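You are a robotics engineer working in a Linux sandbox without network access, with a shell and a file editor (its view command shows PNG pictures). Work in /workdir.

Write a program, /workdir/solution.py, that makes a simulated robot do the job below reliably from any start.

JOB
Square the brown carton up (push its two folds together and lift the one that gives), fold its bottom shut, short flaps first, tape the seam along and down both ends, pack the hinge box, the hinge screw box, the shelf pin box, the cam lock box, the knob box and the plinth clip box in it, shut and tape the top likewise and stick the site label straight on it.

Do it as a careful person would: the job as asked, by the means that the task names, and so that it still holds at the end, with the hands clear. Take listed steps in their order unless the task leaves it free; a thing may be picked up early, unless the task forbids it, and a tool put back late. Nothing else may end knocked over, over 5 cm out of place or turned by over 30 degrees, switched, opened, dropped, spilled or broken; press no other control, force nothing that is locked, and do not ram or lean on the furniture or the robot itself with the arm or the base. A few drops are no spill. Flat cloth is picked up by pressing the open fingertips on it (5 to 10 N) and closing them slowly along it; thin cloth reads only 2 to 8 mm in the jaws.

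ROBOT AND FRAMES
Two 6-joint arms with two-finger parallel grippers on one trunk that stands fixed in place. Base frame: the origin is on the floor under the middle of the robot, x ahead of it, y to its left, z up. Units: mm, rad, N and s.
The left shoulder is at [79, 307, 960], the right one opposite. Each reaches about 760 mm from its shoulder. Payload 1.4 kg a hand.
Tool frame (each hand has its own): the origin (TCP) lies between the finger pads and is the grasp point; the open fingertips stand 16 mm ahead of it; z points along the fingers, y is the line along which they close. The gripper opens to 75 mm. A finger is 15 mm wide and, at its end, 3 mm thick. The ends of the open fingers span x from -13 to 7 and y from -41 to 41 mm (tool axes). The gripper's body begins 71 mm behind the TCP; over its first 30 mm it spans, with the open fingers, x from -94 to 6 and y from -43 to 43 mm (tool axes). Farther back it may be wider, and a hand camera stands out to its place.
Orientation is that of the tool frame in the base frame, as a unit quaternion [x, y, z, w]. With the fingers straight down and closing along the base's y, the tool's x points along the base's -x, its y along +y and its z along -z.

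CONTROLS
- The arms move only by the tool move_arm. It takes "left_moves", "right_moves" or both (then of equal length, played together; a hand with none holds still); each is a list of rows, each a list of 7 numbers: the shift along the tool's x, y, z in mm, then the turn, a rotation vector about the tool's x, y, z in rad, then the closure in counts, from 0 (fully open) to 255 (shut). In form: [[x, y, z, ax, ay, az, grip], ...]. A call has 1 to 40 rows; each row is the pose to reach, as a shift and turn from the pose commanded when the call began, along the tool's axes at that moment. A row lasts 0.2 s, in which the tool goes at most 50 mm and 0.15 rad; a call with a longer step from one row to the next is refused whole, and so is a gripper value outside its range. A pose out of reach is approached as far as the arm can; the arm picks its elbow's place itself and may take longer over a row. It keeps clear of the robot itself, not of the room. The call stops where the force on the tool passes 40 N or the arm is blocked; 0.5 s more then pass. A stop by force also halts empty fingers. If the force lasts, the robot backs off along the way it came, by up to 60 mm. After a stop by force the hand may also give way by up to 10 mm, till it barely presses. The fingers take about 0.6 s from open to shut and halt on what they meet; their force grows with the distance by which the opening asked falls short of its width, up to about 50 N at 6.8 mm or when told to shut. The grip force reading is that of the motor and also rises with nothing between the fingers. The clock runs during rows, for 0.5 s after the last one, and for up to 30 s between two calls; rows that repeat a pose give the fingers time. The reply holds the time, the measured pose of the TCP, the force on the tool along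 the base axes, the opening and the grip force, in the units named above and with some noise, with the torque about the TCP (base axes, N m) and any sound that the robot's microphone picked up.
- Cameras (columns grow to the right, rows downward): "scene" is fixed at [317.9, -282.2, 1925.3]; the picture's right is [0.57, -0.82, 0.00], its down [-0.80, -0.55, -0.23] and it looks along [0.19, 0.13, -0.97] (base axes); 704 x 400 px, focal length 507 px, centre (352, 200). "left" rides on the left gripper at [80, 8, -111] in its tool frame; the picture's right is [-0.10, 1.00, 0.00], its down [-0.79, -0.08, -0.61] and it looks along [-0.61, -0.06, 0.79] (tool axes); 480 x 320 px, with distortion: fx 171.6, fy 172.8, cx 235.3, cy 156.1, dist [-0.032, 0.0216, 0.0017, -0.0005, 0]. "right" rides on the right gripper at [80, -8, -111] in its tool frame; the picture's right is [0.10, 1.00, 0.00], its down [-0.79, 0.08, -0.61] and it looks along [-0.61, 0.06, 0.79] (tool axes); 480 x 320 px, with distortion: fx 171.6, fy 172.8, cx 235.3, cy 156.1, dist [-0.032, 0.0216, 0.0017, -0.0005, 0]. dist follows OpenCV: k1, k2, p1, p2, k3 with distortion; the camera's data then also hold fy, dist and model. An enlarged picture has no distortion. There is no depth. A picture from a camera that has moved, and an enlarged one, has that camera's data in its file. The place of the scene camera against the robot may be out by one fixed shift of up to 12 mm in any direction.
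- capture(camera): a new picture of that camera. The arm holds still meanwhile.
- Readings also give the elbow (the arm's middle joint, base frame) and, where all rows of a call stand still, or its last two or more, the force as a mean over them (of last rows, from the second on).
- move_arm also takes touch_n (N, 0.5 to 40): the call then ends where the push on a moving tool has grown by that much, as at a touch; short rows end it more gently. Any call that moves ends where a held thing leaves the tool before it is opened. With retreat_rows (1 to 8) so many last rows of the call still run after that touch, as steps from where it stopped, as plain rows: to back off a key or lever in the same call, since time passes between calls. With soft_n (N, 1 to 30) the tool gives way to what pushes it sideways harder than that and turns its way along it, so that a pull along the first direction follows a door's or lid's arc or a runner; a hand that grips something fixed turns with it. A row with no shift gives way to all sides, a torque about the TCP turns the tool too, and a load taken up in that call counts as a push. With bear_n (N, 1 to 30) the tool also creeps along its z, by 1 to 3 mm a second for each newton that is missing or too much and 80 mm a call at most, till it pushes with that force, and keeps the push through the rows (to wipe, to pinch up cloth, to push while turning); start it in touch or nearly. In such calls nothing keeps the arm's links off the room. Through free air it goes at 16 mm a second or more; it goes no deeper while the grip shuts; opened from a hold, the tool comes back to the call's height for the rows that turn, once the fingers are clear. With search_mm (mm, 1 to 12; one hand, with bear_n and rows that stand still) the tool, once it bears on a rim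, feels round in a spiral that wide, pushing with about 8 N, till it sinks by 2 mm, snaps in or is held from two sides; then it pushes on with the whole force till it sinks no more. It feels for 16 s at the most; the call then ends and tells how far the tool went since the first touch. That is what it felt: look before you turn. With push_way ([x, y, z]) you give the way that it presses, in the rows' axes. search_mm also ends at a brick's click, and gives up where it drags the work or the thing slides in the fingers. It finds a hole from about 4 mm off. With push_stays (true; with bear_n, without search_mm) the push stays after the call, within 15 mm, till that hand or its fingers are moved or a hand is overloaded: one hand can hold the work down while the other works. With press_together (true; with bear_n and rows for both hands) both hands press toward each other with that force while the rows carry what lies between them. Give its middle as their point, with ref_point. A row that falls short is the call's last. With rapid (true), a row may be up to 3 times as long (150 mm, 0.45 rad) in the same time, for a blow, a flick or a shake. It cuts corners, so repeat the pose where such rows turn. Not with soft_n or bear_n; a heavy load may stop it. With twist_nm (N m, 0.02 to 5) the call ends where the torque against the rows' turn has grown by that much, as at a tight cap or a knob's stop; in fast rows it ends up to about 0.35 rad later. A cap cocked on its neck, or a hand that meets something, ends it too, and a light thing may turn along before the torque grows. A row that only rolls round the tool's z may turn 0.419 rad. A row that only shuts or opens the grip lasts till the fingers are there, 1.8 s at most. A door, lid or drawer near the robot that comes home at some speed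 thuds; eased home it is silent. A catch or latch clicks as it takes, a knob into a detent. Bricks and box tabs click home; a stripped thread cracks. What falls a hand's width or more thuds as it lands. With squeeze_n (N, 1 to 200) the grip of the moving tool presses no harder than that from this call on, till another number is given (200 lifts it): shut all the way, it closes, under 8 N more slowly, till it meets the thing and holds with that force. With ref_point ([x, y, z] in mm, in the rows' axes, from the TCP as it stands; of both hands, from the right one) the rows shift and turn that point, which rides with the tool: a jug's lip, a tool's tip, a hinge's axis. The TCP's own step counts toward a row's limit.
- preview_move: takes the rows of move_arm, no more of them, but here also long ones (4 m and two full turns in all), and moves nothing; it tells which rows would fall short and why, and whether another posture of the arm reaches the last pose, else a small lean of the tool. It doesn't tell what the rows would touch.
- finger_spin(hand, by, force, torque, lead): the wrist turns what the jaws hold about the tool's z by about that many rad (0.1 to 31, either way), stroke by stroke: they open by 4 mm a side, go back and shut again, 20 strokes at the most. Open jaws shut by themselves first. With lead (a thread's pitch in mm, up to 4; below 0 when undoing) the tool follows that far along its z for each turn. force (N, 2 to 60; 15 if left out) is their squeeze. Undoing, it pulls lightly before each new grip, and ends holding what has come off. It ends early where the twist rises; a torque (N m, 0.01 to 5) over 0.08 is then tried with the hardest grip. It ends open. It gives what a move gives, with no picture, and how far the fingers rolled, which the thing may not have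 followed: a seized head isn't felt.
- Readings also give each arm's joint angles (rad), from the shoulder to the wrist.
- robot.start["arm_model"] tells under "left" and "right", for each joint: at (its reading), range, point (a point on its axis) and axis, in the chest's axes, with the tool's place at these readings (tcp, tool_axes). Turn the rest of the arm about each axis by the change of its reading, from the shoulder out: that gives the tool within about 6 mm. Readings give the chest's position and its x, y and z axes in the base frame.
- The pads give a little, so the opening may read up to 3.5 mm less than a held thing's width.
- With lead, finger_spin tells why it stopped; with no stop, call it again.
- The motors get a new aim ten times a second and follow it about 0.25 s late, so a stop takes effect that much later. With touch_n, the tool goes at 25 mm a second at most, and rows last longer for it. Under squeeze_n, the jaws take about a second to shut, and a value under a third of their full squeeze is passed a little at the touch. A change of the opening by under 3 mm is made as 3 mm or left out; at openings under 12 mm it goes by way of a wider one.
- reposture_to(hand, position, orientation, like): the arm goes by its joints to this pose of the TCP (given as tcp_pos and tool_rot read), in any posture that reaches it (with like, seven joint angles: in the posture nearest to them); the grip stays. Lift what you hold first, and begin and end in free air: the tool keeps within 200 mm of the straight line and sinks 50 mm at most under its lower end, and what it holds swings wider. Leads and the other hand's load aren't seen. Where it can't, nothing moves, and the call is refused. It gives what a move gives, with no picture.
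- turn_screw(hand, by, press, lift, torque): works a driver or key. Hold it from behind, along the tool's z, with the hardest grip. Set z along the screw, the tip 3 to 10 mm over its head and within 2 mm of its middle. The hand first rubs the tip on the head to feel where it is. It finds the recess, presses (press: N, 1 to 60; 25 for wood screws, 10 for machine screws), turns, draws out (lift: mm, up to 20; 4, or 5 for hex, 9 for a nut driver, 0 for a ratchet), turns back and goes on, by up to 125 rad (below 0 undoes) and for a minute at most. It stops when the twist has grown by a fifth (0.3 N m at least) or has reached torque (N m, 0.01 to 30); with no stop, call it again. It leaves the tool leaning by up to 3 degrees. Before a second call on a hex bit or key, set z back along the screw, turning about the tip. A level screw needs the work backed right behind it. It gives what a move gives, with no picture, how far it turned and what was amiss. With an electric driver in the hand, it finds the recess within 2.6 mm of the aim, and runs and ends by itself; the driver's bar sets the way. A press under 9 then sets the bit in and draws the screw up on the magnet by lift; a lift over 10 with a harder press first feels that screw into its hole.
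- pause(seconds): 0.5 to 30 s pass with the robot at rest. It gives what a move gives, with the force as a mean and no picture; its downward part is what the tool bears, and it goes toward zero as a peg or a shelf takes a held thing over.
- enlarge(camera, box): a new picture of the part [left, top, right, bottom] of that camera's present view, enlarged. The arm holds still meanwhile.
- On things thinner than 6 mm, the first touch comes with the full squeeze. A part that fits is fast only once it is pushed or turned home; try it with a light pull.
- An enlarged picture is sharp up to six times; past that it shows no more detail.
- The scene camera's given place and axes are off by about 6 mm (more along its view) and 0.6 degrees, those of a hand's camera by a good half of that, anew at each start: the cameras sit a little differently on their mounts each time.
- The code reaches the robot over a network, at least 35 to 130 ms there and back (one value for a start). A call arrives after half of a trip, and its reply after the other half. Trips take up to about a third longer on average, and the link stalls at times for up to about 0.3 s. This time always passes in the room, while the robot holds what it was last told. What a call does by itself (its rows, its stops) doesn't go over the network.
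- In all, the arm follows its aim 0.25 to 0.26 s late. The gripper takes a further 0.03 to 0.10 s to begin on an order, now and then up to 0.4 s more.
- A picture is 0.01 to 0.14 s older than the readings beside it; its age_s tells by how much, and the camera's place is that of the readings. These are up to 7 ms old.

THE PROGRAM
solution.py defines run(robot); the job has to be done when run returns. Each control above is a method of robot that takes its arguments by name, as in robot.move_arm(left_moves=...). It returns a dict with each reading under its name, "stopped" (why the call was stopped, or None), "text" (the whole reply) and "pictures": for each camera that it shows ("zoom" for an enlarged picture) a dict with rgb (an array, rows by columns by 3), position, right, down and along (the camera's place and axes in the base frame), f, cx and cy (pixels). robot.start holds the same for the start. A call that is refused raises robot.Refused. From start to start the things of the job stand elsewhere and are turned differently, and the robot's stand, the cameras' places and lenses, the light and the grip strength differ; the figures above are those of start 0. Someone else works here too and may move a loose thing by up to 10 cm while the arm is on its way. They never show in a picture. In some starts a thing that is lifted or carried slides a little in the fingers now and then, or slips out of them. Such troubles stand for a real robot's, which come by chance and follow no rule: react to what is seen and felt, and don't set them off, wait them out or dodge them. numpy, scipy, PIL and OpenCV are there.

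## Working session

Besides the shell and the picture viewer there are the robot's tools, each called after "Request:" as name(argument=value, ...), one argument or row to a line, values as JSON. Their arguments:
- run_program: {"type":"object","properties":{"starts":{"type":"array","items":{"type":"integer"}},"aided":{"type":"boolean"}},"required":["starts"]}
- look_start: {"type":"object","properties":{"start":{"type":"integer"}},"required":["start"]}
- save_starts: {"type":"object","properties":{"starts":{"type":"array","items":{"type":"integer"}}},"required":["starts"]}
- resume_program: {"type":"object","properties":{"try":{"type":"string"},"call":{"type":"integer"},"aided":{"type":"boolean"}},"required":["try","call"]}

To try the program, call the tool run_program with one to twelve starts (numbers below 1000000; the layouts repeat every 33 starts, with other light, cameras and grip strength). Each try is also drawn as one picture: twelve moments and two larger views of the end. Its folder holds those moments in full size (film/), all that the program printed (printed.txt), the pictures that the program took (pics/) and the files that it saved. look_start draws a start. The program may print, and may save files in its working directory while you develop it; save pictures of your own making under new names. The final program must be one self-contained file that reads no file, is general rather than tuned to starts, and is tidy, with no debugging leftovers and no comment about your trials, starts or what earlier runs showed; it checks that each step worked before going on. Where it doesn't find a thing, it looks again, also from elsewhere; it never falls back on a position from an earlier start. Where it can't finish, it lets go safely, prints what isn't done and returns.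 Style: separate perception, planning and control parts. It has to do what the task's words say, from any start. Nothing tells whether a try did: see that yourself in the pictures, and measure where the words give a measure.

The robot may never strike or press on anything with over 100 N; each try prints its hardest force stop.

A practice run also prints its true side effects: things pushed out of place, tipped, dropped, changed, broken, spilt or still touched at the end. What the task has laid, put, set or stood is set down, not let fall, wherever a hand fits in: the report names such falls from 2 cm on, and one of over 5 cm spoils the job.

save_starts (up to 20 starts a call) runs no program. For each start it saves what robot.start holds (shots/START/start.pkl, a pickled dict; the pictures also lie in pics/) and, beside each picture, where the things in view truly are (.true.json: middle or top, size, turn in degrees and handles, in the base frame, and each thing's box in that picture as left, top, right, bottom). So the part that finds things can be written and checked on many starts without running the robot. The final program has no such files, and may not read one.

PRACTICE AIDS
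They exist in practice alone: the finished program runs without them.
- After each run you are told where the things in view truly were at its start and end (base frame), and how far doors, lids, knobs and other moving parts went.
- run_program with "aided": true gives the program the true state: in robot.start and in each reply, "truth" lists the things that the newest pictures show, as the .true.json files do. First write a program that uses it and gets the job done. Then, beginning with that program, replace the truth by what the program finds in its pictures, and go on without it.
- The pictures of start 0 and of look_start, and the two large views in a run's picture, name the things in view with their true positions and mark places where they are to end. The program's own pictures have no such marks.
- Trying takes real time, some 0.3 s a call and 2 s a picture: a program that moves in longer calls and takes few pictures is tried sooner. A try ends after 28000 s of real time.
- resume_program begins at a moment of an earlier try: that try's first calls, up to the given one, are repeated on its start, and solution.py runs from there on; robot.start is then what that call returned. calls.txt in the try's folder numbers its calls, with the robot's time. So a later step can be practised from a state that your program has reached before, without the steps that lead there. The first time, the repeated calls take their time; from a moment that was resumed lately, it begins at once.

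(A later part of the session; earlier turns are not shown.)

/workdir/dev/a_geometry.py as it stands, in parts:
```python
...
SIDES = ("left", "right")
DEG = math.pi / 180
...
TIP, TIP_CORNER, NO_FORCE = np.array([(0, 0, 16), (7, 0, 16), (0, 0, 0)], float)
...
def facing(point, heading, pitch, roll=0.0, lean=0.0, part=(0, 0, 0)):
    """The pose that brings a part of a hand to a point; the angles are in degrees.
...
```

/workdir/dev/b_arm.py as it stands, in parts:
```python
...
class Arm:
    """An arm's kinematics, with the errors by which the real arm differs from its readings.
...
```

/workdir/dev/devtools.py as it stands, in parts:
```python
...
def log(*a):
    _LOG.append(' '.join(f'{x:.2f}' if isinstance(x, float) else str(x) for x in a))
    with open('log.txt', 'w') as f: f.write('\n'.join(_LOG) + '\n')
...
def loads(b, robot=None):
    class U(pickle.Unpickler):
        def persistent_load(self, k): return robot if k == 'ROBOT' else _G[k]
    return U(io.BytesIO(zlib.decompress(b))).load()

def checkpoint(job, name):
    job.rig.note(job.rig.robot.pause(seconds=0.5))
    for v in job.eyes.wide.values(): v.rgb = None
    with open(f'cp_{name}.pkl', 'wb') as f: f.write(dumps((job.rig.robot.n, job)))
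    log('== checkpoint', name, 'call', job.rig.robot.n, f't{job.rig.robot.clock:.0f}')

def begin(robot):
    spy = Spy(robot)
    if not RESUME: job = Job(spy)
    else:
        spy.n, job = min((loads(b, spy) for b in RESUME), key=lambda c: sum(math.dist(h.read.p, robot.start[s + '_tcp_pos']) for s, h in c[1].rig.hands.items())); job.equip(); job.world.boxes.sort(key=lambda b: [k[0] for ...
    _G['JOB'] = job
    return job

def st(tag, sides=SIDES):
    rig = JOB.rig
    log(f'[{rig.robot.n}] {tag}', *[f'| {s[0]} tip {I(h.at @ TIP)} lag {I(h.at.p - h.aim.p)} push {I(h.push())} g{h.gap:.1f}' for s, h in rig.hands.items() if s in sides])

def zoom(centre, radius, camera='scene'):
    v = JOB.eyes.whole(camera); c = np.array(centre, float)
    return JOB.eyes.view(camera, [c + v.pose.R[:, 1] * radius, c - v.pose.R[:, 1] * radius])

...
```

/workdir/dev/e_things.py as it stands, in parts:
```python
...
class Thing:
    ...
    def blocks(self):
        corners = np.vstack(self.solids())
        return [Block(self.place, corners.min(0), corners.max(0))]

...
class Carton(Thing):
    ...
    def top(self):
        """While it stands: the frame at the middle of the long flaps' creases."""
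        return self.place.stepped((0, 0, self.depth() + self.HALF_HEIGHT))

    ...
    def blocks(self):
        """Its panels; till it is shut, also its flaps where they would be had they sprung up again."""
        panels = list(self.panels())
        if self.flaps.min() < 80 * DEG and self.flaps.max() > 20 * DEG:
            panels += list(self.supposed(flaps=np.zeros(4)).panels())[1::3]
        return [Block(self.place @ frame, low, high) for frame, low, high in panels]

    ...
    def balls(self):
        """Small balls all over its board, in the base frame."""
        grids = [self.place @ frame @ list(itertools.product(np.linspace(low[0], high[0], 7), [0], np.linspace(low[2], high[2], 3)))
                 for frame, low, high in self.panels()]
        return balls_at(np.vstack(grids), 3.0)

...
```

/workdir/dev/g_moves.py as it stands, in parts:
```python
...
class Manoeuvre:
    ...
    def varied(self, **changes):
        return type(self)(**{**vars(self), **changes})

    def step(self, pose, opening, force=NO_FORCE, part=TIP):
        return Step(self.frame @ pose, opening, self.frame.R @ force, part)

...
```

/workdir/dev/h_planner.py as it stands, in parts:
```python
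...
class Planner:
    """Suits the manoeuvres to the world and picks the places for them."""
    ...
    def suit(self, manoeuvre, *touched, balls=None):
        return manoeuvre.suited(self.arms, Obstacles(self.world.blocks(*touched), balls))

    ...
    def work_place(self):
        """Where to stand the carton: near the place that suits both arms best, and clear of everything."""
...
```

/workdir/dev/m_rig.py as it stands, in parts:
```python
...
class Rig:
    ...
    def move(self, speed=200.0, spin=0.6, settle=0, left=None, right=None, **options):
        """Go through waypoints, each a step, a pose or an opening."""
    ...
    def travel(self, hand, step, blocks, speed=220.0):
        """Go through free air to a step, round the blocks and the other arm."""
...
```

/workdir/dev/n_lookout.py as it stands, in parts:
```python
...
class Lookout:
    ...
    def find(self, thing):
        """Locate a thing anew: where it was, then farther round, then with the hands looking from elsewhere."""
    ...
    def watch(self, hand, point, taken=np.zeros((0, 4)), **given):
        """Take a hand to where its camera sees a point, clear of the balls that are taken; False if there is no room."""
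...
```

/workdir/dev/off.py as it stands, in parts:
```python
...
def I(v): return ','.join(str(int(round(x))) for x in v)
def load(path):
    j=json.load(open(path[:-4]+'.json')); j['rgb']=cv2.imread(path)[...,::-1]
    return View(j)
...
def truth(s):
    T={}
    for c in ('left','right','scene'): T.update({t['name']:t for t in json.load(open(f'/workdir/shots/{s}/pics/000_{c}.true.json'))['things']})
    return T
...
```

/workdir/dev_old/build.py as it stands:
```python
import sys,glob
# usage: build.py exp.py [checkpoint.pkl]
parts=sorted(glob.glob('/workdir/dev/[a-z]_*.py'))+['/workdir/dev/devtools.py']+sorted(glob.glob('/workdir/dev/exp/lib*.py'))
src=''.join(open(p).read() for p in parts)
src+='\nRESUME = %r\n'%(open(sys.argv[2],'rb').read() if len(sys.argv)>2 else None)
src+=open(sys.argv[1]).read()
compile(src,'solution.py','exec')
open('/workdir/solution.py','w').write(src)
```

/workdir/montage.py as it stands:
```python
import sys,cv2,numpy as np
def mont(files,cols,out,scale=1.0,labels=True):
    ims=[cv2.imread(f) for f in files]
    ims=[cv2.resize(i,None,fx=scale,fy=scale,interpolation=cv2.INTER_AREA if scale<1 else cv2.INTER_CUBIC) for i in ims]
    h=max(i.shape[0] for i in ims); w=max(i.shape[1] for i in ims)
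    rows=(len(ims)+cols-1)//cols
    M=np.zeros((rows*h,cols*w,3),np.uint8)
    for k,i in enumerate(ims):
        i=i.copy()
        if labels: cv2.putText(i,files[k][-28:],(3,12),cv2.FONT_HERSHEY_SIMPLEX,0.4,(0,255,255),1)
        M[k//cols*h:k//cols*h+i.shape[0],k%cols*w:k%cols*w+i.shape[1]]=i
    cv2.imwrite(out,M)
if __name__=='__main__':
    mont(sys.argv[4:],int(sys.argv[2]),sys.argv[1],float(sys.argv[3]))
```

```bash
cd /workdir && python3 -c "
import json
d=json.load(open('shots/7/pics/000_scene.true.json'))
print(type(d), list(d)[:5] if isinstance(d,dict) else '')
for t in (d['things'] if isinstance(d,dict) else d):
    if 'label' in t['name']: print(t)"; python3 -c "
import cv2,glob
for f in sorted(glob.glob('runs/002_start9/pics/00*_zoom.png')): print(f, cv2.imread(f).shape)"; ls dev/exp; cat dev/exp/b.py; cat dev/build.py; cat dev/off.py
```

```text
<class 'dict'> ['time_s', 'things']
{'name': 'site label', 'centre': [580.0, 127.0, 815.0], 'size': [76.0, 114.0, 0.0], 'yaw': -111.0, 'tilt': 0, 'foot_top_z': [814.0, 816.0], 'box': [322, 112, 377, 155]}
runs/002_start9/pics/001_zoom.png (400, 704, 3)
runs/002_start9/pics/002_zoom.png (400, 704, 3)
runs/002_start9/pics/003_zoom.png (400, 704, 3)
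runs/002_start9/pics/004_zoom.png (400, 704, 3)
runs/002_start9/pics/005_zoom.png (400, 704, 3)
runs/002_start9/pics/006_zoom.png (400, 704, 3)
runs/002_start9/pics/007_zoom.png (400, 704, 3)
runs/002_start9/pics/008_zoom.png (400, 704, 3)
a.py
b.py
k2.py
def run(robot): stages(robot,'packer.pack()','folder.fold()','folder.shut()','taper.tape()','taper.inspect()')
import sys,glob
# usage: build.py exp.py [checkpoint.pkl]   |  build.py final
parts=sorted(glob.glob('/workdir/dev/[a-z]_*.py'))
src=''.join(open(p).read() for p in parts)
if sys.argv[1]=='final':
    src=''.join(l for l in src.splitlines(True) if not l.rstrip().endswith('# dev'))
else:
    src+=open('/workdir/dev/devtools.py').read()+'\nRESUME = %r\n'%([open(a,'rb').read() for a in sys.argv[2:]],)+open(sys.argv[1]).read()
compile(src,'solution.py','exec')
open('/workdir/solution.py','w').write(src)
# offline helpers
import glob,json,pickle,os,sys,time
for _p in sorted(glob.glob('/workdir/dev/[a-z]_*.py')): exec(compile(open(_p).read(),_p,'exec'))
np.set_printoptions(precision=1, suppress=True, linewidth=170)
def I(v): return ','.join(str(int(round(x))) for x in v)
def load(path):
    j=json.load(open(path[:-4]+'.json')); j['rgb']=cv2.imread(path)[...,::-1]
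    return View(j)
def rect(v,frame,ur,vr,res,grid=10):
    """picture of the frame's xy plane: x to the right, y down"""
    us=np.arange(ur[0],ur[1],res);vs=np.arange(vr[0],vr[1],res)
    U,V=np.meshgrid(us,vs); px=v.project(frame@np.stack([U,V,U*0],-1)).astype('f4')
    im=cv2.remap(v.rgb[...,::-1].copy(),px[...,0],px[...,1],cv2.INTER_CUBIC)
    if grid:
      for u in range(int(math.ceil(ur[0]/grid))*grid,int(ur[1]),grid):
        for w in range(int(math.ceil(vr[0]/grid))*grid,int(vr[1]),grid):
            c=(int(round((u-ur[0])/res)),int(round((w-vr[0])/res)))
            big=u%(5*grid)==0 and w%(5*grid)==0
            cv2.circle(im,c,2 if big else 1,(0,0,255) if big else (255,80,0),-1)
            if big: cv2.putText(im,f'{u},{w}',(c[0]+2,c[1]-3),0,0.35,(0,200,0),1)
    return im
def stack(ims,cols):
    h=max(i.shape[0] for i in ims); w=max(i.shape[1] for i in ims)
    M=np.zeros((-(-len(ims)//cols)*h,cols*w,3),np.uint8)
    for k,i in enumerate(ims): M[k//cols*h:k//cols*h+i.shape[0],k%cols*w:k%cols*w+i.shape[1]]=i
    return M
def truth(s):
    T={}
    for c in ('left','right','scene'): T.update({t['name']:t for t in json.load(open(f'/workdir/shots/{s}/pics/000_{c}.true.json'))['things']})
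    return T
def flat_truth(s):
    T=truth(s)
    if 'brown carton' in T: t=T['brown carton']; return Pose.flat(*t['centre'][:2],740,(t['yaw']+90)*DEG)
    for n,off in (('back wall',170),('left wall',-35)):
        if 'brown carton '+n in T:
            t=T['brown carton '+n]; a=t['axis']; return Pose.flat(*t['centre'][:2],740,math.atan2(-a[1],-a[0])).stepped((0,off,0))
    t=T['brown carton inside']; return Pose.flat(*t['top'][:2],740,(t['yaw']+90)*DEG).stepped((45,0,0))
exec(compile(open('/workdir/dev/devtools.py').read(),'devtools','exec'))
if 'Job' not in globals():
    class Job: pass
def views(s,run='051'): return loads(open(f'/workdir/runs/{run}_start{s}/views.pkl','rb').read())
```

View /workdir/runs/002_start9/pics/001_zoom.png

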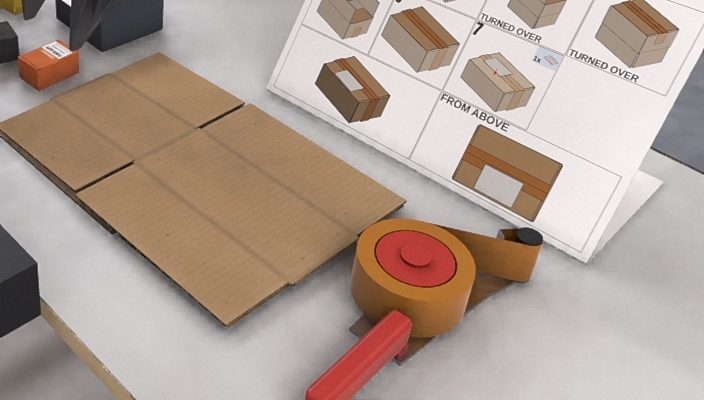

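```bash
cd /workdir && python3 -c "
import cv2,numpy as np
ims=[cv2.resize(cv2.imread(f'runs/002_start9/pics/00{k}_zoom.png'),(528,300)) for k in range(2,8)]
cv2.imwrite('/tmp/m.png',np.vstack([np.hstack(ims[:2]),np.hstack(ims[2:4]),np.hstack(ims[4:])]))"; ls runs/003_start10/pics | grep png | tr '\n' ' '; ls runs/004_start9/pics | grep png | tr '\n' ' '
```

```text
000_left.png 000_right.png 000_scene.png 001_zoom.png 002_zoom.png 003_zoom.png 004_zoom.png 005_zoom.png 006_zoom.png 007_zoom.png 008_zoom.png 000_left.png 000_right.png 000_scene.png 057_right.png 
```

View /tmp/m.png

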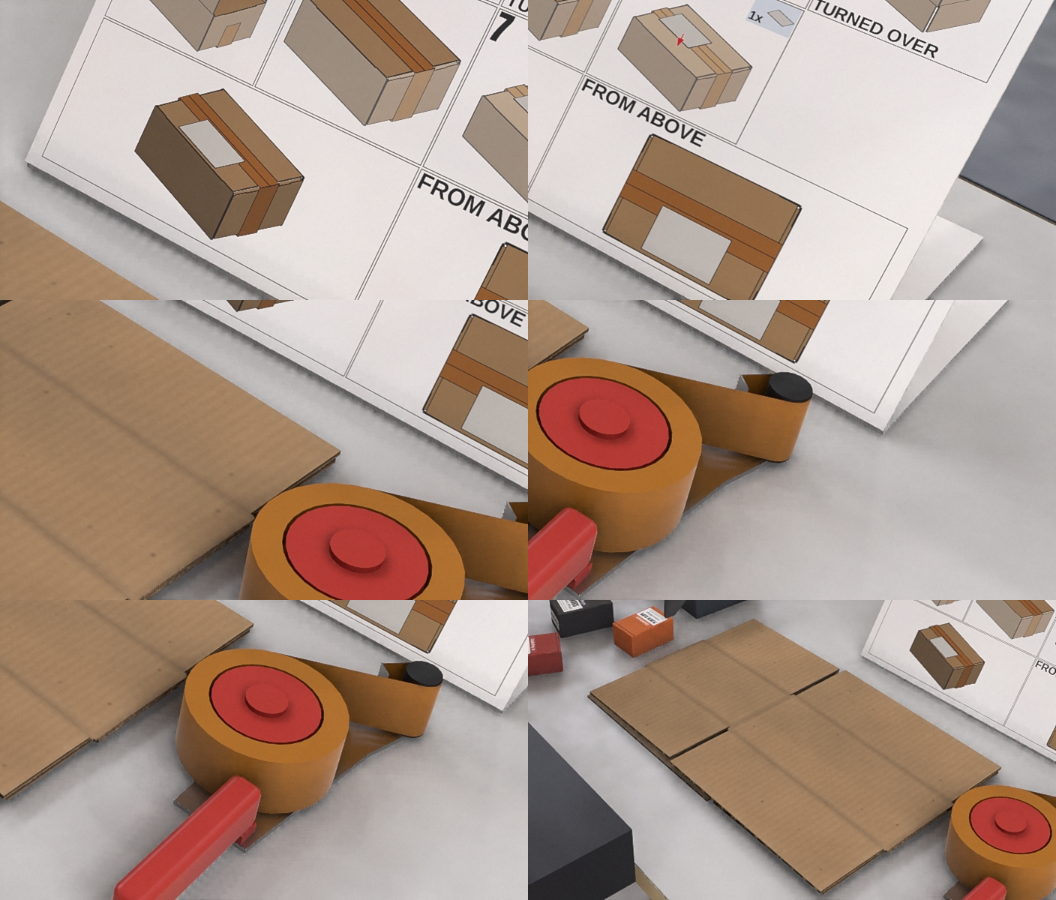

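```bash
cd /workdir/dev && cat q2.py; sed -n '/^def wanted_gaps/,$p' c_space.py; sed -n '/^class Box/,/^class Gun/p' e_things.py
```

```text
from off import *
L=loads(open('layouts.pkl','rb').read()); A={s:Arm(s) for s in SIDES}
SL=(("hinge box",-27,-72,0,55),("knob box",30,-72,0,55),("cam lock box",-27,7,0,90),("plinth clip box",30,3,0,90),("hinge screw box",-25,-20,36,82),("shelf pin box",29,-20,38,82))
for s in range(int(sys.argv[1]),20,2):
    w=L[s]; w.edge=round(w.edge/50-.3)*50; w.surveyed=True; w.gun.taken_from=None; P=Planner(A,w); t0=time.time()
    vars(w.carton).update(place=P.work_place(),lying=False,spread=math.pi/2,other_end_shut=True); w.gun.place=Pose.flat(410,-550,740,.7)
    out=[]; w.boxes.sort(key=lambda b:[k[0] for k in Box.KINDS].index(b.name))
    while w.loose_boxes() and len(out)<14:
        pl=P.next_box(); m=pl[0]; b=m.box; e=min(g.ease for g in pl); t=f'{w.boxes.index(b)}'
        if len(pl)==1: st=P.stowing(m); t+=f'D{e:.1f}'+f'/{st.ease:.1f}'*bool(st.ease<.5); b.loose=False; w.carton.contents+=(b,)
        else: t+=f'{m.side[0]}{m.pitch}'+f'L{m.lean}'*bool(m.lean)+f'T{m.twist}'*bool(m.twist)+f' {e:.1f}'; b.place=pl[1].frame
        out.append(t+(' !!'+why(P,m,b) if e<.2 else ''))
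    print(s,I(w.carton.place.p[:2]),' | '.join(out),f'{time.time()-t0:.0f}s',flush=True)
def wanted_gaps(balls):
    return np.clip(0.6 * balls[:, 3], 6, 25)


def ease(arm, steps, obstacles, load=Load()):
    """How comfortable these steps are: 1 with good room at the joints and round the arm, 0 with none."""
    score = 1.0
    for step in steps:
        score = min(score, arm.room(step.pose) / (12 * DEG))
        if score < 0:
            return score - 1
    for step in steps:
        balls = arm_balls(arm, arm.joints(step.pose), np.vstack([hand_balls(step.opening), load.balls]))
        room = (obstacles.gaps(balls) / wanted_gaps(balls)).min()
        score = min(score, room, arm.room(arm.aim(step, load)) / (6 * DEG))
        if score < -1:
            return -1.0
    return score


def choose(options, ease_of, cost):
    """The option that is easiest, less its cost; and its ease."""
    best, best_value, best_ease = None, -math.inf, -math.inf
    for option in sorted(options, key=cost):
        if 1 - cost(option) <= best_value:
            break
        found = ease_of(option)
        if found - cost(option) > best_value:
            best, best_value, best_ease = option, found - cost(option), found
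    return best, best_ease
class Box(Thing):
    """A small printed box with rounded edges; x lies along its length."""

    KINDS = (("hinge box", "blue", (78, 52, 36)), ("hinge screw box", "red", (70, 46, 32)),
             ("shelf pin box", "yellow", (62, 42, 28)), ("cam lock box", "green", (74, 50, 34)),
             ("knob box", "black", (76, 46, 38)), ("plinth clip box", "orange", (68, 44, 34)))
    WEIGHT, SQUEEZE = 1.0, 16.0
    turns = np.arange(-90, 90, 15) * DEG

    def __init__(self, name, colour, size):
        super().__init__(name, [cuboid((-0.5,) * 3, (0.5,) * 3) * np.subtract(size, 1.5) + EZ * size[2] / 2])
        self.lookalikes = []
        self.colours, (self.length, self.width, self.height) = (colour,), size

    def evidence(self, view):
        """Its colour, with the gaps that its print leaves filled."""
        colour = super().evidence(view)
        for corners in self.lookalikes:
            fill_hull(colour, view.project(corners), 0.0)
        filled = np.zeros_like(colour)
        for outline in cv2.findContours((colour > 0.6).astype(np.uint8), cv2.RETR_EXTERNAL, cv2.CHAIN_APPROX_SIMPLE)[0]:
            middle, radius = cv2.minEnclosingCircle(outline)
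            if radius * view.mm_per_pixel(view.at_height(middle, TABLE_HEIGHT + 30)) < 70:
                fill_hull(filled, outline[:, 0], 0.8)
        return np.maximum(colour, filled)

    def ends(self):
        """Its place, and the same turned end for end."""
        return self.place, self.place @ Pose.flat(0, 0, 0, math.pi)

    def load(self, place):
        """The box as the load of a hand in whose tool frame it has this place."""
        radius = self.height / 2 + 3
        centres = np.array(list(itertools.product((-1, 0, 1), (-1, 1), [0]))) * (vec(self.length, self.width, 0) / 2 - 14)
        return Load(placed(place, balls_at(centres + EZ * self.height / 2, radius)), self.WEIGHT, place @ (EZ * self.height / 2))

    def missing_from(self, view):
        """True if its place is open to view and it isn't there."""
        pixels = view.project(plane_grid(self.place.moved(EZ * self.height), (self.length / 2.5, self.width / 2.5), 4))
        seen = sample(view.hidden, pixels, 1.0) < 0.5
        return seen.mean() > 0.3 and sample(self.evidence(view), pixels)[seen].mean() < 0.45


class Carton(Thing):
    """The carton. In its own frame y runs along the seam and z toward the end being worked on.

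    While it lies, that end faces the robot. Its spread is the angle between its walls, and its
    flaps are the angles of the left, right, near and far flap of that end.
    """

    HALF_LENGTH, HALF_WIDTH, HALF_HEIGHT, FLAP = 122.0, 87.0, 51.0, 85.0
    LEFT, RIGHT, NEAR, FAR = range(4)
    STILL_FLAT = 10 * DEG
    contents = ()
    colours = ("brown",)
    spacing, grid = 8.0, 5.0

    def __init__(self):
        super().__init__("carton")
        self.lying, self.other_end_shut = True, False
        self.spread, self.flaps = 2 * DEG, np.zeros(4)
        self.doubt = np.full(5, 0.01)

    def depth(self):
        """From the middle of its walls to its other end."""
        return self.HALF_HEIGHT + (2 if self.other_end_shut else self.FLAP)

    def middle(self):
        """Its own frame, in that of its place."""
        if self.lying:
            return Pose((0, 0, 4 + 85 * math.sin(self.spread)), turn(EY, -math.pi / 2))
        return Pose((0, 0, self.depth()))

    def base(self):
        """While it lies: the frame under the middle of the wall that rests on the table."""
        return self.place.stepped((0, 85 * math.cos(self.spread), 0))

    def opened(self, spread, shift):
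        """While it lies: how it would be with another spread, and shifted to the right."""
        return self.supposed(spread=spread, place=self.base().stepped((0, -shift - 85 * math.cos(spread), 0)))

    def laid_down(self, edge):
        """How it would lie with its shut end away from the robot and the end of its lowest flap at this frame."""
        return self.supposed(lying=True, other_end_shut=True, spread=math.pi - self.spread, flaps=np.zeros(4),
                             place=edge.stepped((self.FLAP + self.HALF_HEIGHT, 0, 0)))

    def top(self):
        """While it stands: the frame at the middle of the long flaps' creases."""
        return self.place.stepped((0, 0, self.depth() + self.HALF_HEIGHT))

    def crease(self, flap):
        """While it stands: the frame at the middle of a flap's crease, turned like its wall."""
        across, along = self.spans()
        x, y, _ = (along, -along, -across, across)[flap]
        short = flap in (self.LEFT, self.RIGHT)
        return self.top() @ Pose.flat(x, y, -4 * short, (self.spread - math.pi / 2) * short)

    def spans(self):
        """From its middle to the far wall and to the left wall."""
        sine = math.sin(self.spread)
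        return vec(2 + 84 * sine, -85 * math.cos(self.spread), 0), EY * (120 + sine)

    def panels(self):
        """Each wall with its two flaps: their frames in that of its place, and two corners of each."""
        across, along = self.spans()
        for centre, half, height, flap in zip((along, -along, -across, across), (across, -across, along, -along),
                                              (47, 47, 51, 51), self.flaps):
            wall, width = self.middle() @ Pose.aimed(centre, EZ, half), np.linalg.norm(half)
            leaf = (3 - width, -2, 0), (width - 3, 2, self.FLAP)
            yield wall, (-width, -2, -height), (width, 2, height)
            yield wall @ Pose((0, 0, height), turn(EX, flap)), *leaf
            yield wall @ Pose((0, 0, -height), turn(EX, math.pi / (1 + self.other_end_shut))), *leaf

    def solids(self):
        return [frame @ cuboid(low, high) for frame, low, high in self.panels()]

    def blocks(self):
        """Its panels; till it is shut, also its flaps where they would be had they sprung up again."""
        panels = list(self.panels())
        if self.flaps.min() < 80 * DEG and self.flaps.max() > 20 * DEG:
            panels += list(self.supposed(flaps=np.zeros(4)).panels())[1::3]
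        return [Block(self.place @ frame, low, high) for frame, low, high in panels]

    def screens(self, eye, point):
        """The corners of each panel that may hide a point from an eye."""
        frames = [(self.place @ frame, cuboid(low, high)) for frame, low, high in self.panels()]
        return [frame @ corners for frame, corners in frames if np.prod((frame.inv() @ [eye, point])[:, 1]) < 0]

    def balls(self):
        """Small balls all over its board, in the base frame."""
        grids = [self.place @ frame @ list(itertools.product(np.linspace(low[0], high[0], 7), [0], np.linspace(low[2], high[2], 3)))
                 for frame, low, high in self.panels()]
        return balls_at(np.vstack(grids), 3.0)

    def fit(self, sights, frame):
        def solids_of(values):
            place = Pose.flat(*values[:2], frame.p[2], values[2])
            return [place @ solid for solid in self.supposed(spread=values[3], flaps=values[4:]).solids()]
        return fit_shape(sights, solids_of, (*frame.p[:2], frame.yaw, self.spread, *self.flaps),
                         (30, 30, 0.3, *self.doubt), (20, 12, 6, 3), self.spacing)

    def adopt(self, values, height):
        super().adopt(values, height)
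        self.spread, self.flaps = values[3], values[4:]


class Gun(Thing):
```

```bash
cd /workdir/dev && cat > q4.py <<'E'
from off import *
L=loads(open('layouts.pkl','rb').read()); A={s:Arm(s) for s in SIDES}
class LG(Manoeuvre):
    def at(self,back,up,opening): return self.step(facing((-39-back,0,75+up),self.twist,self.pitch,self.roll,part=TIP),opening)
    def outline(self): return [self.at(35,0,24),self.at(8,0,24),self.at(0,60,0)]
for s in range(20):
    w=L[s]; w.edge=round(w.edge/50-.3)*50; w.surveyed=True; w.gun.taken_from=None; P=Planner(A,w)
    vars(w.carton).update(place=P.work_place(),lying=False,spread=math.pi/2,other_end_shut=True,flaps=np.full(4,math.pi/2))
    for b in w.boxes: b.loose=False
    print(s,I(w.label.place.p[:2]),round(w.label.place.yaw/DEG),end=' : ')
    for side in SIDES:
      for roll in (90,-90):
        print(side[0],roll,' '.join(f'{max(-.9,P.suit(LG(w.label.place,side=side,twist=0,pitch=p,roll=roll),w.label).ease):4.1f}' for p in (0,12,25,35,45)),end=' | ')
    print()
c=w.carton
class LA(Manoeuvre):
    def at(self,up,opening,back=0): return self.step(facing((self.x,(39+back)*self.sg,4+up),-90*self.sg,self.pitch,self.roll,part=TIP),opening)
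    def outline(self): return [self.at(60,0),self.at(0,0),self.at(10,10,40)]
for side,sg in (('left',1),('right',-1)):
  for x in (-42,42):
    for roll in (90,-90):
      print(side,x,roll,' '.join(f'{P.suit(LA(c.top(),side=side,x=x,sg=sg,pitch=p,roll=roll),c).ease:4.1f}' for p in (12,25,35,45,60)))
E
OMP_NUM_THREADS=1 python3 q4.py
```

```text
0 665,-25 0 : l 90  1.0  1.0  1.0  1.0 -0.9 | l -90  0.7  1.0  0.8  0.4  0.1 | r 90  0.2  1.0  1.0  0.7  0.5 | r -90  1.0  1.0  1.0  1.0  1.0 | 
1 574,140 20 : l 90  0.0  1.0  1.0  1.0  1.0 | l -90 -0.9  0.8 -0.9 -0.9 -0.9 | r 90  0.3  1.0  1.0  1.0  0.9 | r -90  1.0  1.0  1.0  1.0  1.0 | 
2 668,19 -8 : l 90  0.8  1.0  1.0  1.0  1.0 | l -90  0.1  1.0  1.0  1.0  1.0 | r 90  1.0  1.0  0.2 -0.9 -0.9 | r -90  1.0  1.0  1.0 -0.9 -0.9 | 
3 726,-72 28 : l 90 -0.9 -0.9 -0.9 -0.9 -0.9 | l -90 -0.9 -0.9 -0.9 -0.9 -0.9 | r 90 -0.9 -0.9  0.3  1.0  1.0 | r -90 -0.9 -0.9  0.0  1.0  1.0 | 
4 616,72 -13 : l 90 -0.9  1.0  1.0  1.0  1.0 | l -90 -0.9  0.5  1.0  1.0  1.0 | r 90  1.0  0.3 -0.9 -0.9 -0.9 | r -90  0.3  1.0 -0.9 -0.9 -0.9 | 
5 556,46 -14 : l 90 -0.9  0.5  1.0  1.0  1.0 | l -90 -0.9 -0.9  1.0  1.0  1.0 | r 90  0.5 -0.9 -0.9 -0.9 -0.9 | r -90  1.0  1.0  1.0  1.0 -0.9 | 
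6 610,3 35 : l 90 -0.9 -0.9 -0.9 -0.9 -0.9 | l -90 -0.9 -0.9 -0.9 -0.9 -0.9 | r 90 -0.9 -0.9 -0.9 -0.9  0.3 | r -90 -0.9 -0.9  0.2  1.0  1.0 | 
7 580,127 -21 : l 90 -0.9 -0.9  1.0  1.0  1.0 | l -90 -0.9 -0.9  1.0  1.0  1.0 | r 90  0.5 -0.9 -0.9 -0.9 -0.9 | r -90 -0.9 -0.9 -0.9 -0.9 -0.9 | 
8 648,104 8 : l 90  0.5  1.0  1.0  1.0  1.0 | l -90 -0.9  1.0  0.9  0.5  0.2 | r 90  1.0  1.0  1.0  0.6  0.3 | r -90  1.0  1.0  1.0  0.6 -0.9 | 
9 541,4 -2 : l 90 -0.9  1.0  1.0  1.0  1.0 | l -90 -0.9  0.8  0.5  0.1 -0.9 | r 90 -0.9  1.0  0.1 -0.9 -0.9 | r -90  0.3  1.0  1.0  1.0  1.0 | 
10 615,-25 0 : l 90  1.0  1.0  1.0  1.0  1.0 | l -90  0.0  1.0  0.6  0.2 -0.9 | r 90 -0.9  1.0  0.9  0.5  0.3 | r -90  0.5  1.0  1.0  1.0  1.0 | 
11 562,189 1 : l 90 -0.9 -0.9  1.0  1.0  1.0 | l -90 -0.9 -0.9  1.0  1.0  1.0 | r 90  1.0  0.7 -0.9 -0.9 -0.9 | r -90 -0.9 -0.9 -0.9 -0.9 -0.9 | 
12 727,-18 32 : l 90 -0.9 -0.9 -0.9 -0.9 -0.9 | l -90 -0.9 -0.9 -0.9 -0.9 -0.9 | r 90 -0.9 -0.9  0.3  1.0  0.5 | r -90 -0.9 -0.9  0.3  1.0  1.0 | 
13 515,25 0 : l 90 -0.9  0.4  1.0  1.0  1.0 | l -90 -0.9  0.0  0.3 -0.9 -0.9 | r 90 -0.9  0.3 -0.9 -0.9 -0.9 | r -90  0.2  0.6  1.0  1.0  1.0 | 
14 691,-26 -15 : l 90  1.0  1.0  1.0  1.0  1.0 | l -90  0.8  1.0  1.0  1.0  1.0 | r 90  1.0  1.0 -0.9 -0.9 -0.9 | r -90  1.0  1.0  1.0 -0.9 -0.9 | 
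15 565,125 0 : l 90 -0.9  0.7  1.0  1.0  1.0 | l -90 -0.9 -0.9  1.0  1.0  0.9 | r 90  0.8  0.9 -0.9 -0.9 -0.9 | r -90  1.0  1.0  1.0  0.7 -0.9 | 
16 672,-73 -5 : l 90 -0.9 -0.9 -0.9 -0.8 -0.9 | l -90 -0.9 -0.9  0.3  0.6  0.3 | r 90 -0.9 -0.9 -0.9 -0.8  0.4 | r -90 -0.9 -0.9  0.3  1.0  1.0 | 
17 515,-25 0 : l 90  0.2  0.6  1.0  1.0  1.0 | l -90 -0.9  0.3 -0.9 -0.9 -0.9 | r 90 -0.9  0.0  0.3 -0.9 -0.9 | r -90 -0.9  0.4  1.0  1.0  1.0 | 
18 550,93 5 : l 90 -0.9  1.0  1.0  1.0  1.0 | l -90 -0.9  0.1  0.6  0.2 -0.9 | r 90 -0.9  1.0  0.3 -0.9 -0.9 | r -90  1.0  1.0  1.0  1.0  1.0 | 
19 662,26 23 : l 90 -0.9 -0.9 -0.9 -0.9 -0.9 | l -90 -0.9 -0.9 -0.9 -0.9 -0.9 | r 90 -0.9 -0.9  0.1  1.0  1.0 | r -90 -0.9 -0.9  0.7  1.0  1.0 | 
left -42 90  1.0  1.0  1.0  1.0  0.0
left -42 -90  1.0  1.0  1.0  1.0 -5.8
left 42 90  1.0  1.0  1.0  1.0 -5.8
left 42 -90  1.0  1.0  1.0  0.9 -5.8
right -42 90 -5.8 -5.8 -5.8 -3.4 -1.6
right -42 -90 -4.8 -3.6 -2.7 -1.9 -2.6
right 42 90 -5.8 -5.8 -5.8 -5.8 -5.8
right 42 -90 -5.8 -5.8 -5.8 -3.2 -3.2
```

```bash
cd /workdir/dev && cat > exp/l1.py <<'E'
class LG(Manoeuvre):
    side='left'
    def at(self,back,up,opening): return self.step(facing((-39-back,0,75+up),0,self.pitch,self.roll,part=TIP),opening)
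    def outline(self): return [self.at(35,0,24),self.at(8,0,24),self.at(0,60,0)]
def shots(tag,c,r=110):
    ims=[]
    for cam in ('scene','right','left'):
        v=zoom(c,r,cam); ims.append(cv2.resize(v.rgb[...,::-1],None,fx=300/v.size[1],fy=300/v.size[1]))
    cv2.imwrite(f'peek_{JOB.rig.robot.n:04d}.jpg',np.hstack(ims)); st(tag,['left'])
    log('    ',[{k:v for k,v in t.items() if k!='box'} for n,t in JOB.rig.robot.truth.items() if 'label' in n])
def run(robot):
    job=begin(robot); rig,w=job.rig,job.world
    g=LG(w.label.place,pitch=25,roll=90)
    rig.travel(rig.left,g.at(35,0,24),w.blocks())
    log(job.eyes.watch(rig.right,w.label.place@(-30,0,90),g.balls(rig.left.arm),slope=12,bearing=65))
    job.eyes.find(w.label); g=g.varied(frame=w.label.place); c=w.label.place@(-30,0,90)
    checkpoint(job,'before'); shots('before',c)
    rig.move(40,settle=2,left=g.at(0,0,24)); shots('in',c)
    rig.move(20,settle=5,squeeze_n=20,left=g.at(0,0,0)); shots('shut',c)
    for back,up in ((0,10),(0,30),(10,70)):
        rig.move(30,settle=2,left=g.at(back,up,0)); shots(f'up {up}',c)
    checkpoint(job,'held')
E
python3 build.py exp/l1.py ../runs/065_start7/cp_inspect.pkl
```

```text
(no output)
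```

Request:
resume_program(
  try="065_start7",
  call=545,
  aided=true,
)

```text
start 7: the program ran to its end; ended at 932 s after 30 calls; force stops 0; side effects: site label is still touched; picture: runs/066_start7/film.png
truly, at the start (base frame, mm): brown carton middle [411.0, -120.0, 742.0], turned -90.0 degrees; hinge box middle [405.0, 319.0, 758.0], turned -64.0 degrees; brown carton inside top [366.0, -120.0, 828.0], turned -90.0 degrees; hinge screw box middle [342.0, 158.0, 756.0], turned 165.0 degrees; shelf pin box middle [289.0, 64.0, 754.0], turned 177.0 degrees; cam lock box middle [524.0, 317.0, 757.0], turned -144.0 degrees; knob box middle [295.0, 280.0, 759.0], turned 122.0 degrees; plinth clip box middle [437.0, 108.0, 757.0], turned -72.0 degrees; site label middle [580.0, 127.0, 815.0], turned -111.0 degrees; brown carton left bottom flap middle [321.0, -84.0, 749.0], turned to 0.0 degrees (shut 90.0, open 0.0); brown carton front bottom flap middle [317.0, -119.0, 742.0], turned to 0.0 degrees (shut 90.0, open 0.0); brown carton left wall middle [411.0, -85.0, 749.0], turned to 2.0 degrees (shut 90.0, open 0.0); brown carton back bottom flap middle [316.0, -289.0, 752.0], turned to 0.0 degrees (shut 90.0, open 0.0); brown carton left top flap middle [501.0, -86.0, 749.0], turned to 0.0 degrees (shut 90.0, open 0.0); brown carton front top flap middle [505.0, -121.0, 742.0], turned to 0.0 degrees (shut 90.0, open 0.0); brown carton back wall middle [410.0, -290.0, 752.0], turned to 178.0 degrees (shut 90.0, open 0.0)
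truly, at the end (base frame, mm): brown carton middle [522.0, -233.0, 792.0], turned -67.0 degrees; site label middle [563.0, 135.0, 857.0], turned -112.0 degrees; brown carton left top flap middle [412.0, -195.0, 839.0], turned to 90.0 degrees (shut 90.0, open 0.0); brown carton left wall middle [395.0, -155.0, 792.0], turned to 89.4 degrees (shut 90.0, open 0.0); label feeder middle [604.0, 118.0, 777.0], turned -111.0 degrees; brown carton front top flap middle [482.0, -249.0, 843.0], turned to 90.3 degrees (shut 90.0, open 0.0); brown carton back top flap middle [403.0, -285.0, 843.0], turned to 90.2 degrees (shut 90.0, open 0.0); brown carton front bottom flap middle [482.0, -249.0, 742.0], turned to 90.0 degrees (shut 90.0, open 0.0); brown carton back wall middle [363.0, -302.0, 792.0], turned to 90.6 degrees (shut 90.0, open 0.0); brown carton right top flap middle [473.0, -340.0, 839.0], turned to 90.0 degrees (shut 90.0, open 0.0); brown carton right wall middle [490.0, -379.0, 792.0], turned to 89.4 degrees (shut 90.0, open 0.0); leaflet middle [773.0, -260.0, 873.0], turned -87.0 degrees
truly, parts that move: brown carton left bottom flap turns from 90 (shut) to 0 (open) degrees: 0 at the start, 0 to 90 on the way, 89.7 at the end; brown carton front bottom flap turns from 90 (shut) to 0 (open) degrees: 0 at the start, 0 to 90.2 on the way, 90 at the end; brown carton left wall turns from 90 (shut) to 0 (open) degrees: 2 at the start, 2 to 89.4 on the way, 89.4 at the end; brown carton back bottom flap turns from 90 (shut) to 0 (open) degrees: 0 at the start, 0 to 90.2 on the way, 90 at the end; brown carton left top flap turns from 90 (shut) to 0 (open) degrees: 0 at the start, -0.2 to 156.3 on the way, 90 at the end; brown carton front top flap turns from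 90 (shut) to 0 (open) degrees: 0 at the start, -2 to 90.3 on the way, 90.3 at the end; brown carton back wall turns from 90 (shut) to 0 (open) degrees: 178 at the start, 90.6 to 178 on the way, 90.6 at the end; brown carton right top flap turns from 90 (shut) to 0 (open) degrees: 0.2 at the start, 0.2 to 101.1 on the way, 90 at the end
```

```bash
cd /workdir && cat runs/066_start7/log.txt | cut -c1-330; cat dev/m.sh; dev/m.sh 7 'peek_*.jpg' 1 0.75
```

```text
True
[550]  saw site label by srl [0.57, 0.82, 0.81, 0.81] at 579,133/-20 moved 0,0/0.2
== checkpoint before call 551 t914
[554] before | l tip 510,157,814 lag 1,-2,-2 push -3,1,2 g24.2
     [{'name': 'site label', 'centre': [580.0, 127.0, 815.0], 'size': [76.0, 114.0, 0.0], 'yaw': -111.0, 'tilt': 0, 'foot_top_z': [814.0, 816.0]}, {'name': 'label feeder', 'centre': [604.0, 118.0, 777.0], 'size': [120.0, 118.0, 75.0], 'yaw': -111.0, 'tilt': 0, 'foot_top_z': [740.0, 815.0]}]
[558] in | l tip 541,147,814 lag -1,0,-2 push 0,0,0 g24.2
     [{'name': 'site label', 'centre': [580.0, 127.0, 815.0], 'size': [76.0, 114.0, 0.0], 'yaw': -111.0, 'tilt': 0, 'foot_top_z': [814.0, 816.0]}, {'name': 'label feeder', 'centre': [604.0, 118.0, 777.0], 'size': [120.0, 118.0, 75.0], 'yaw': -111.0, 'tilt': 0, 'foot_top_z': [740.0, 815.0]}]
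[562] shut | l tip 545,146,821 lag 2,-1,4 push 0,0,-1 g0.8
     [{'name': 'site label', 'centre': [582.0, 126.0, 823.0], 'size': [76.0, 114.0, 0.0], 'yaw': -111.0, 'tilt': 0, 'foot_top_z': [815.0, 830.0]}, {'name': 'label feeder', 'centre': [605.0, 118.0, 777.0], 'size': [120.0, 118.0, 75.0], 'yaw': -111.0, 'tilt': 0, 'foot_top_z': [740.0, 815.0]}]
[566] up 10 | l tip 545,146,827 lag 3,-1,1 push -3,1,1 g0.4
     [{'name': 'site label', 'centre': [582.0, 126.0, 826.0], 'size': [76.0, 114.0, 0.0], 'yaw': -111.0, 'tilt': 9, 'foot_top_z': [815.0, 837.0]}, {'name': 'label feeder', 'centre': [604.0, 118.0, 777.0], 'size': [120.0, 118.0, 75.0], 'yaw': -111.0, 'tilt': 0, 'foot_top_z': [740.0, 815.0]}]
[570] up 30 | l tip 541,147,841 lag -1,0,-4 push -2,0,1 g0.4
     [{'name': 'site label', 'centre': [577.0, 128.0, 833.0], 'size': [76.0, 114.0, 0.0], 'yaw': -112.0, 'tilt': 18, 'foot_top_z': [815.0, 851.0]}, {'name': 'label feeder', 'centre': [604.0, 118.0, 777.0], 'size': [120.0, 118.0, 75.0], 'yaw': -111.0, 'tilt': 0, 'foot_top_z': [740.0, 815.0]}]
[574] up 70 | l tip 534,151,880 lag 1,1,-6 push -7,1,3 g0.4
     [{'name': 'site label', 'centre': [563.0, 135.0, 857.0], 'size': [76.0, 114.0, 0.0], 'yaw': -112.0, 'tilt': 38, 'foot_top_z': [824.0, 889.0]}, {'name': 'label feeder', 'centre': [604.0, 118.0, 777.0], 'size': [120.0, 118.0, 75.0], 'yaw': -111.0, 'tilt': 0, 'foot_top_z': [740.0, 815.0]}]
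== checkpoint held call 575 t932
#!/bin/bash
# m.sh start pattern [cols] [scale] [run]
cd /workdir; R=$(ls -d runs/${5:-*}_start$1 | tail -1); python3 montage.py /tmp/m.png ${3:-4} ${4:-0.5} $(eval ls $R/$2)
```

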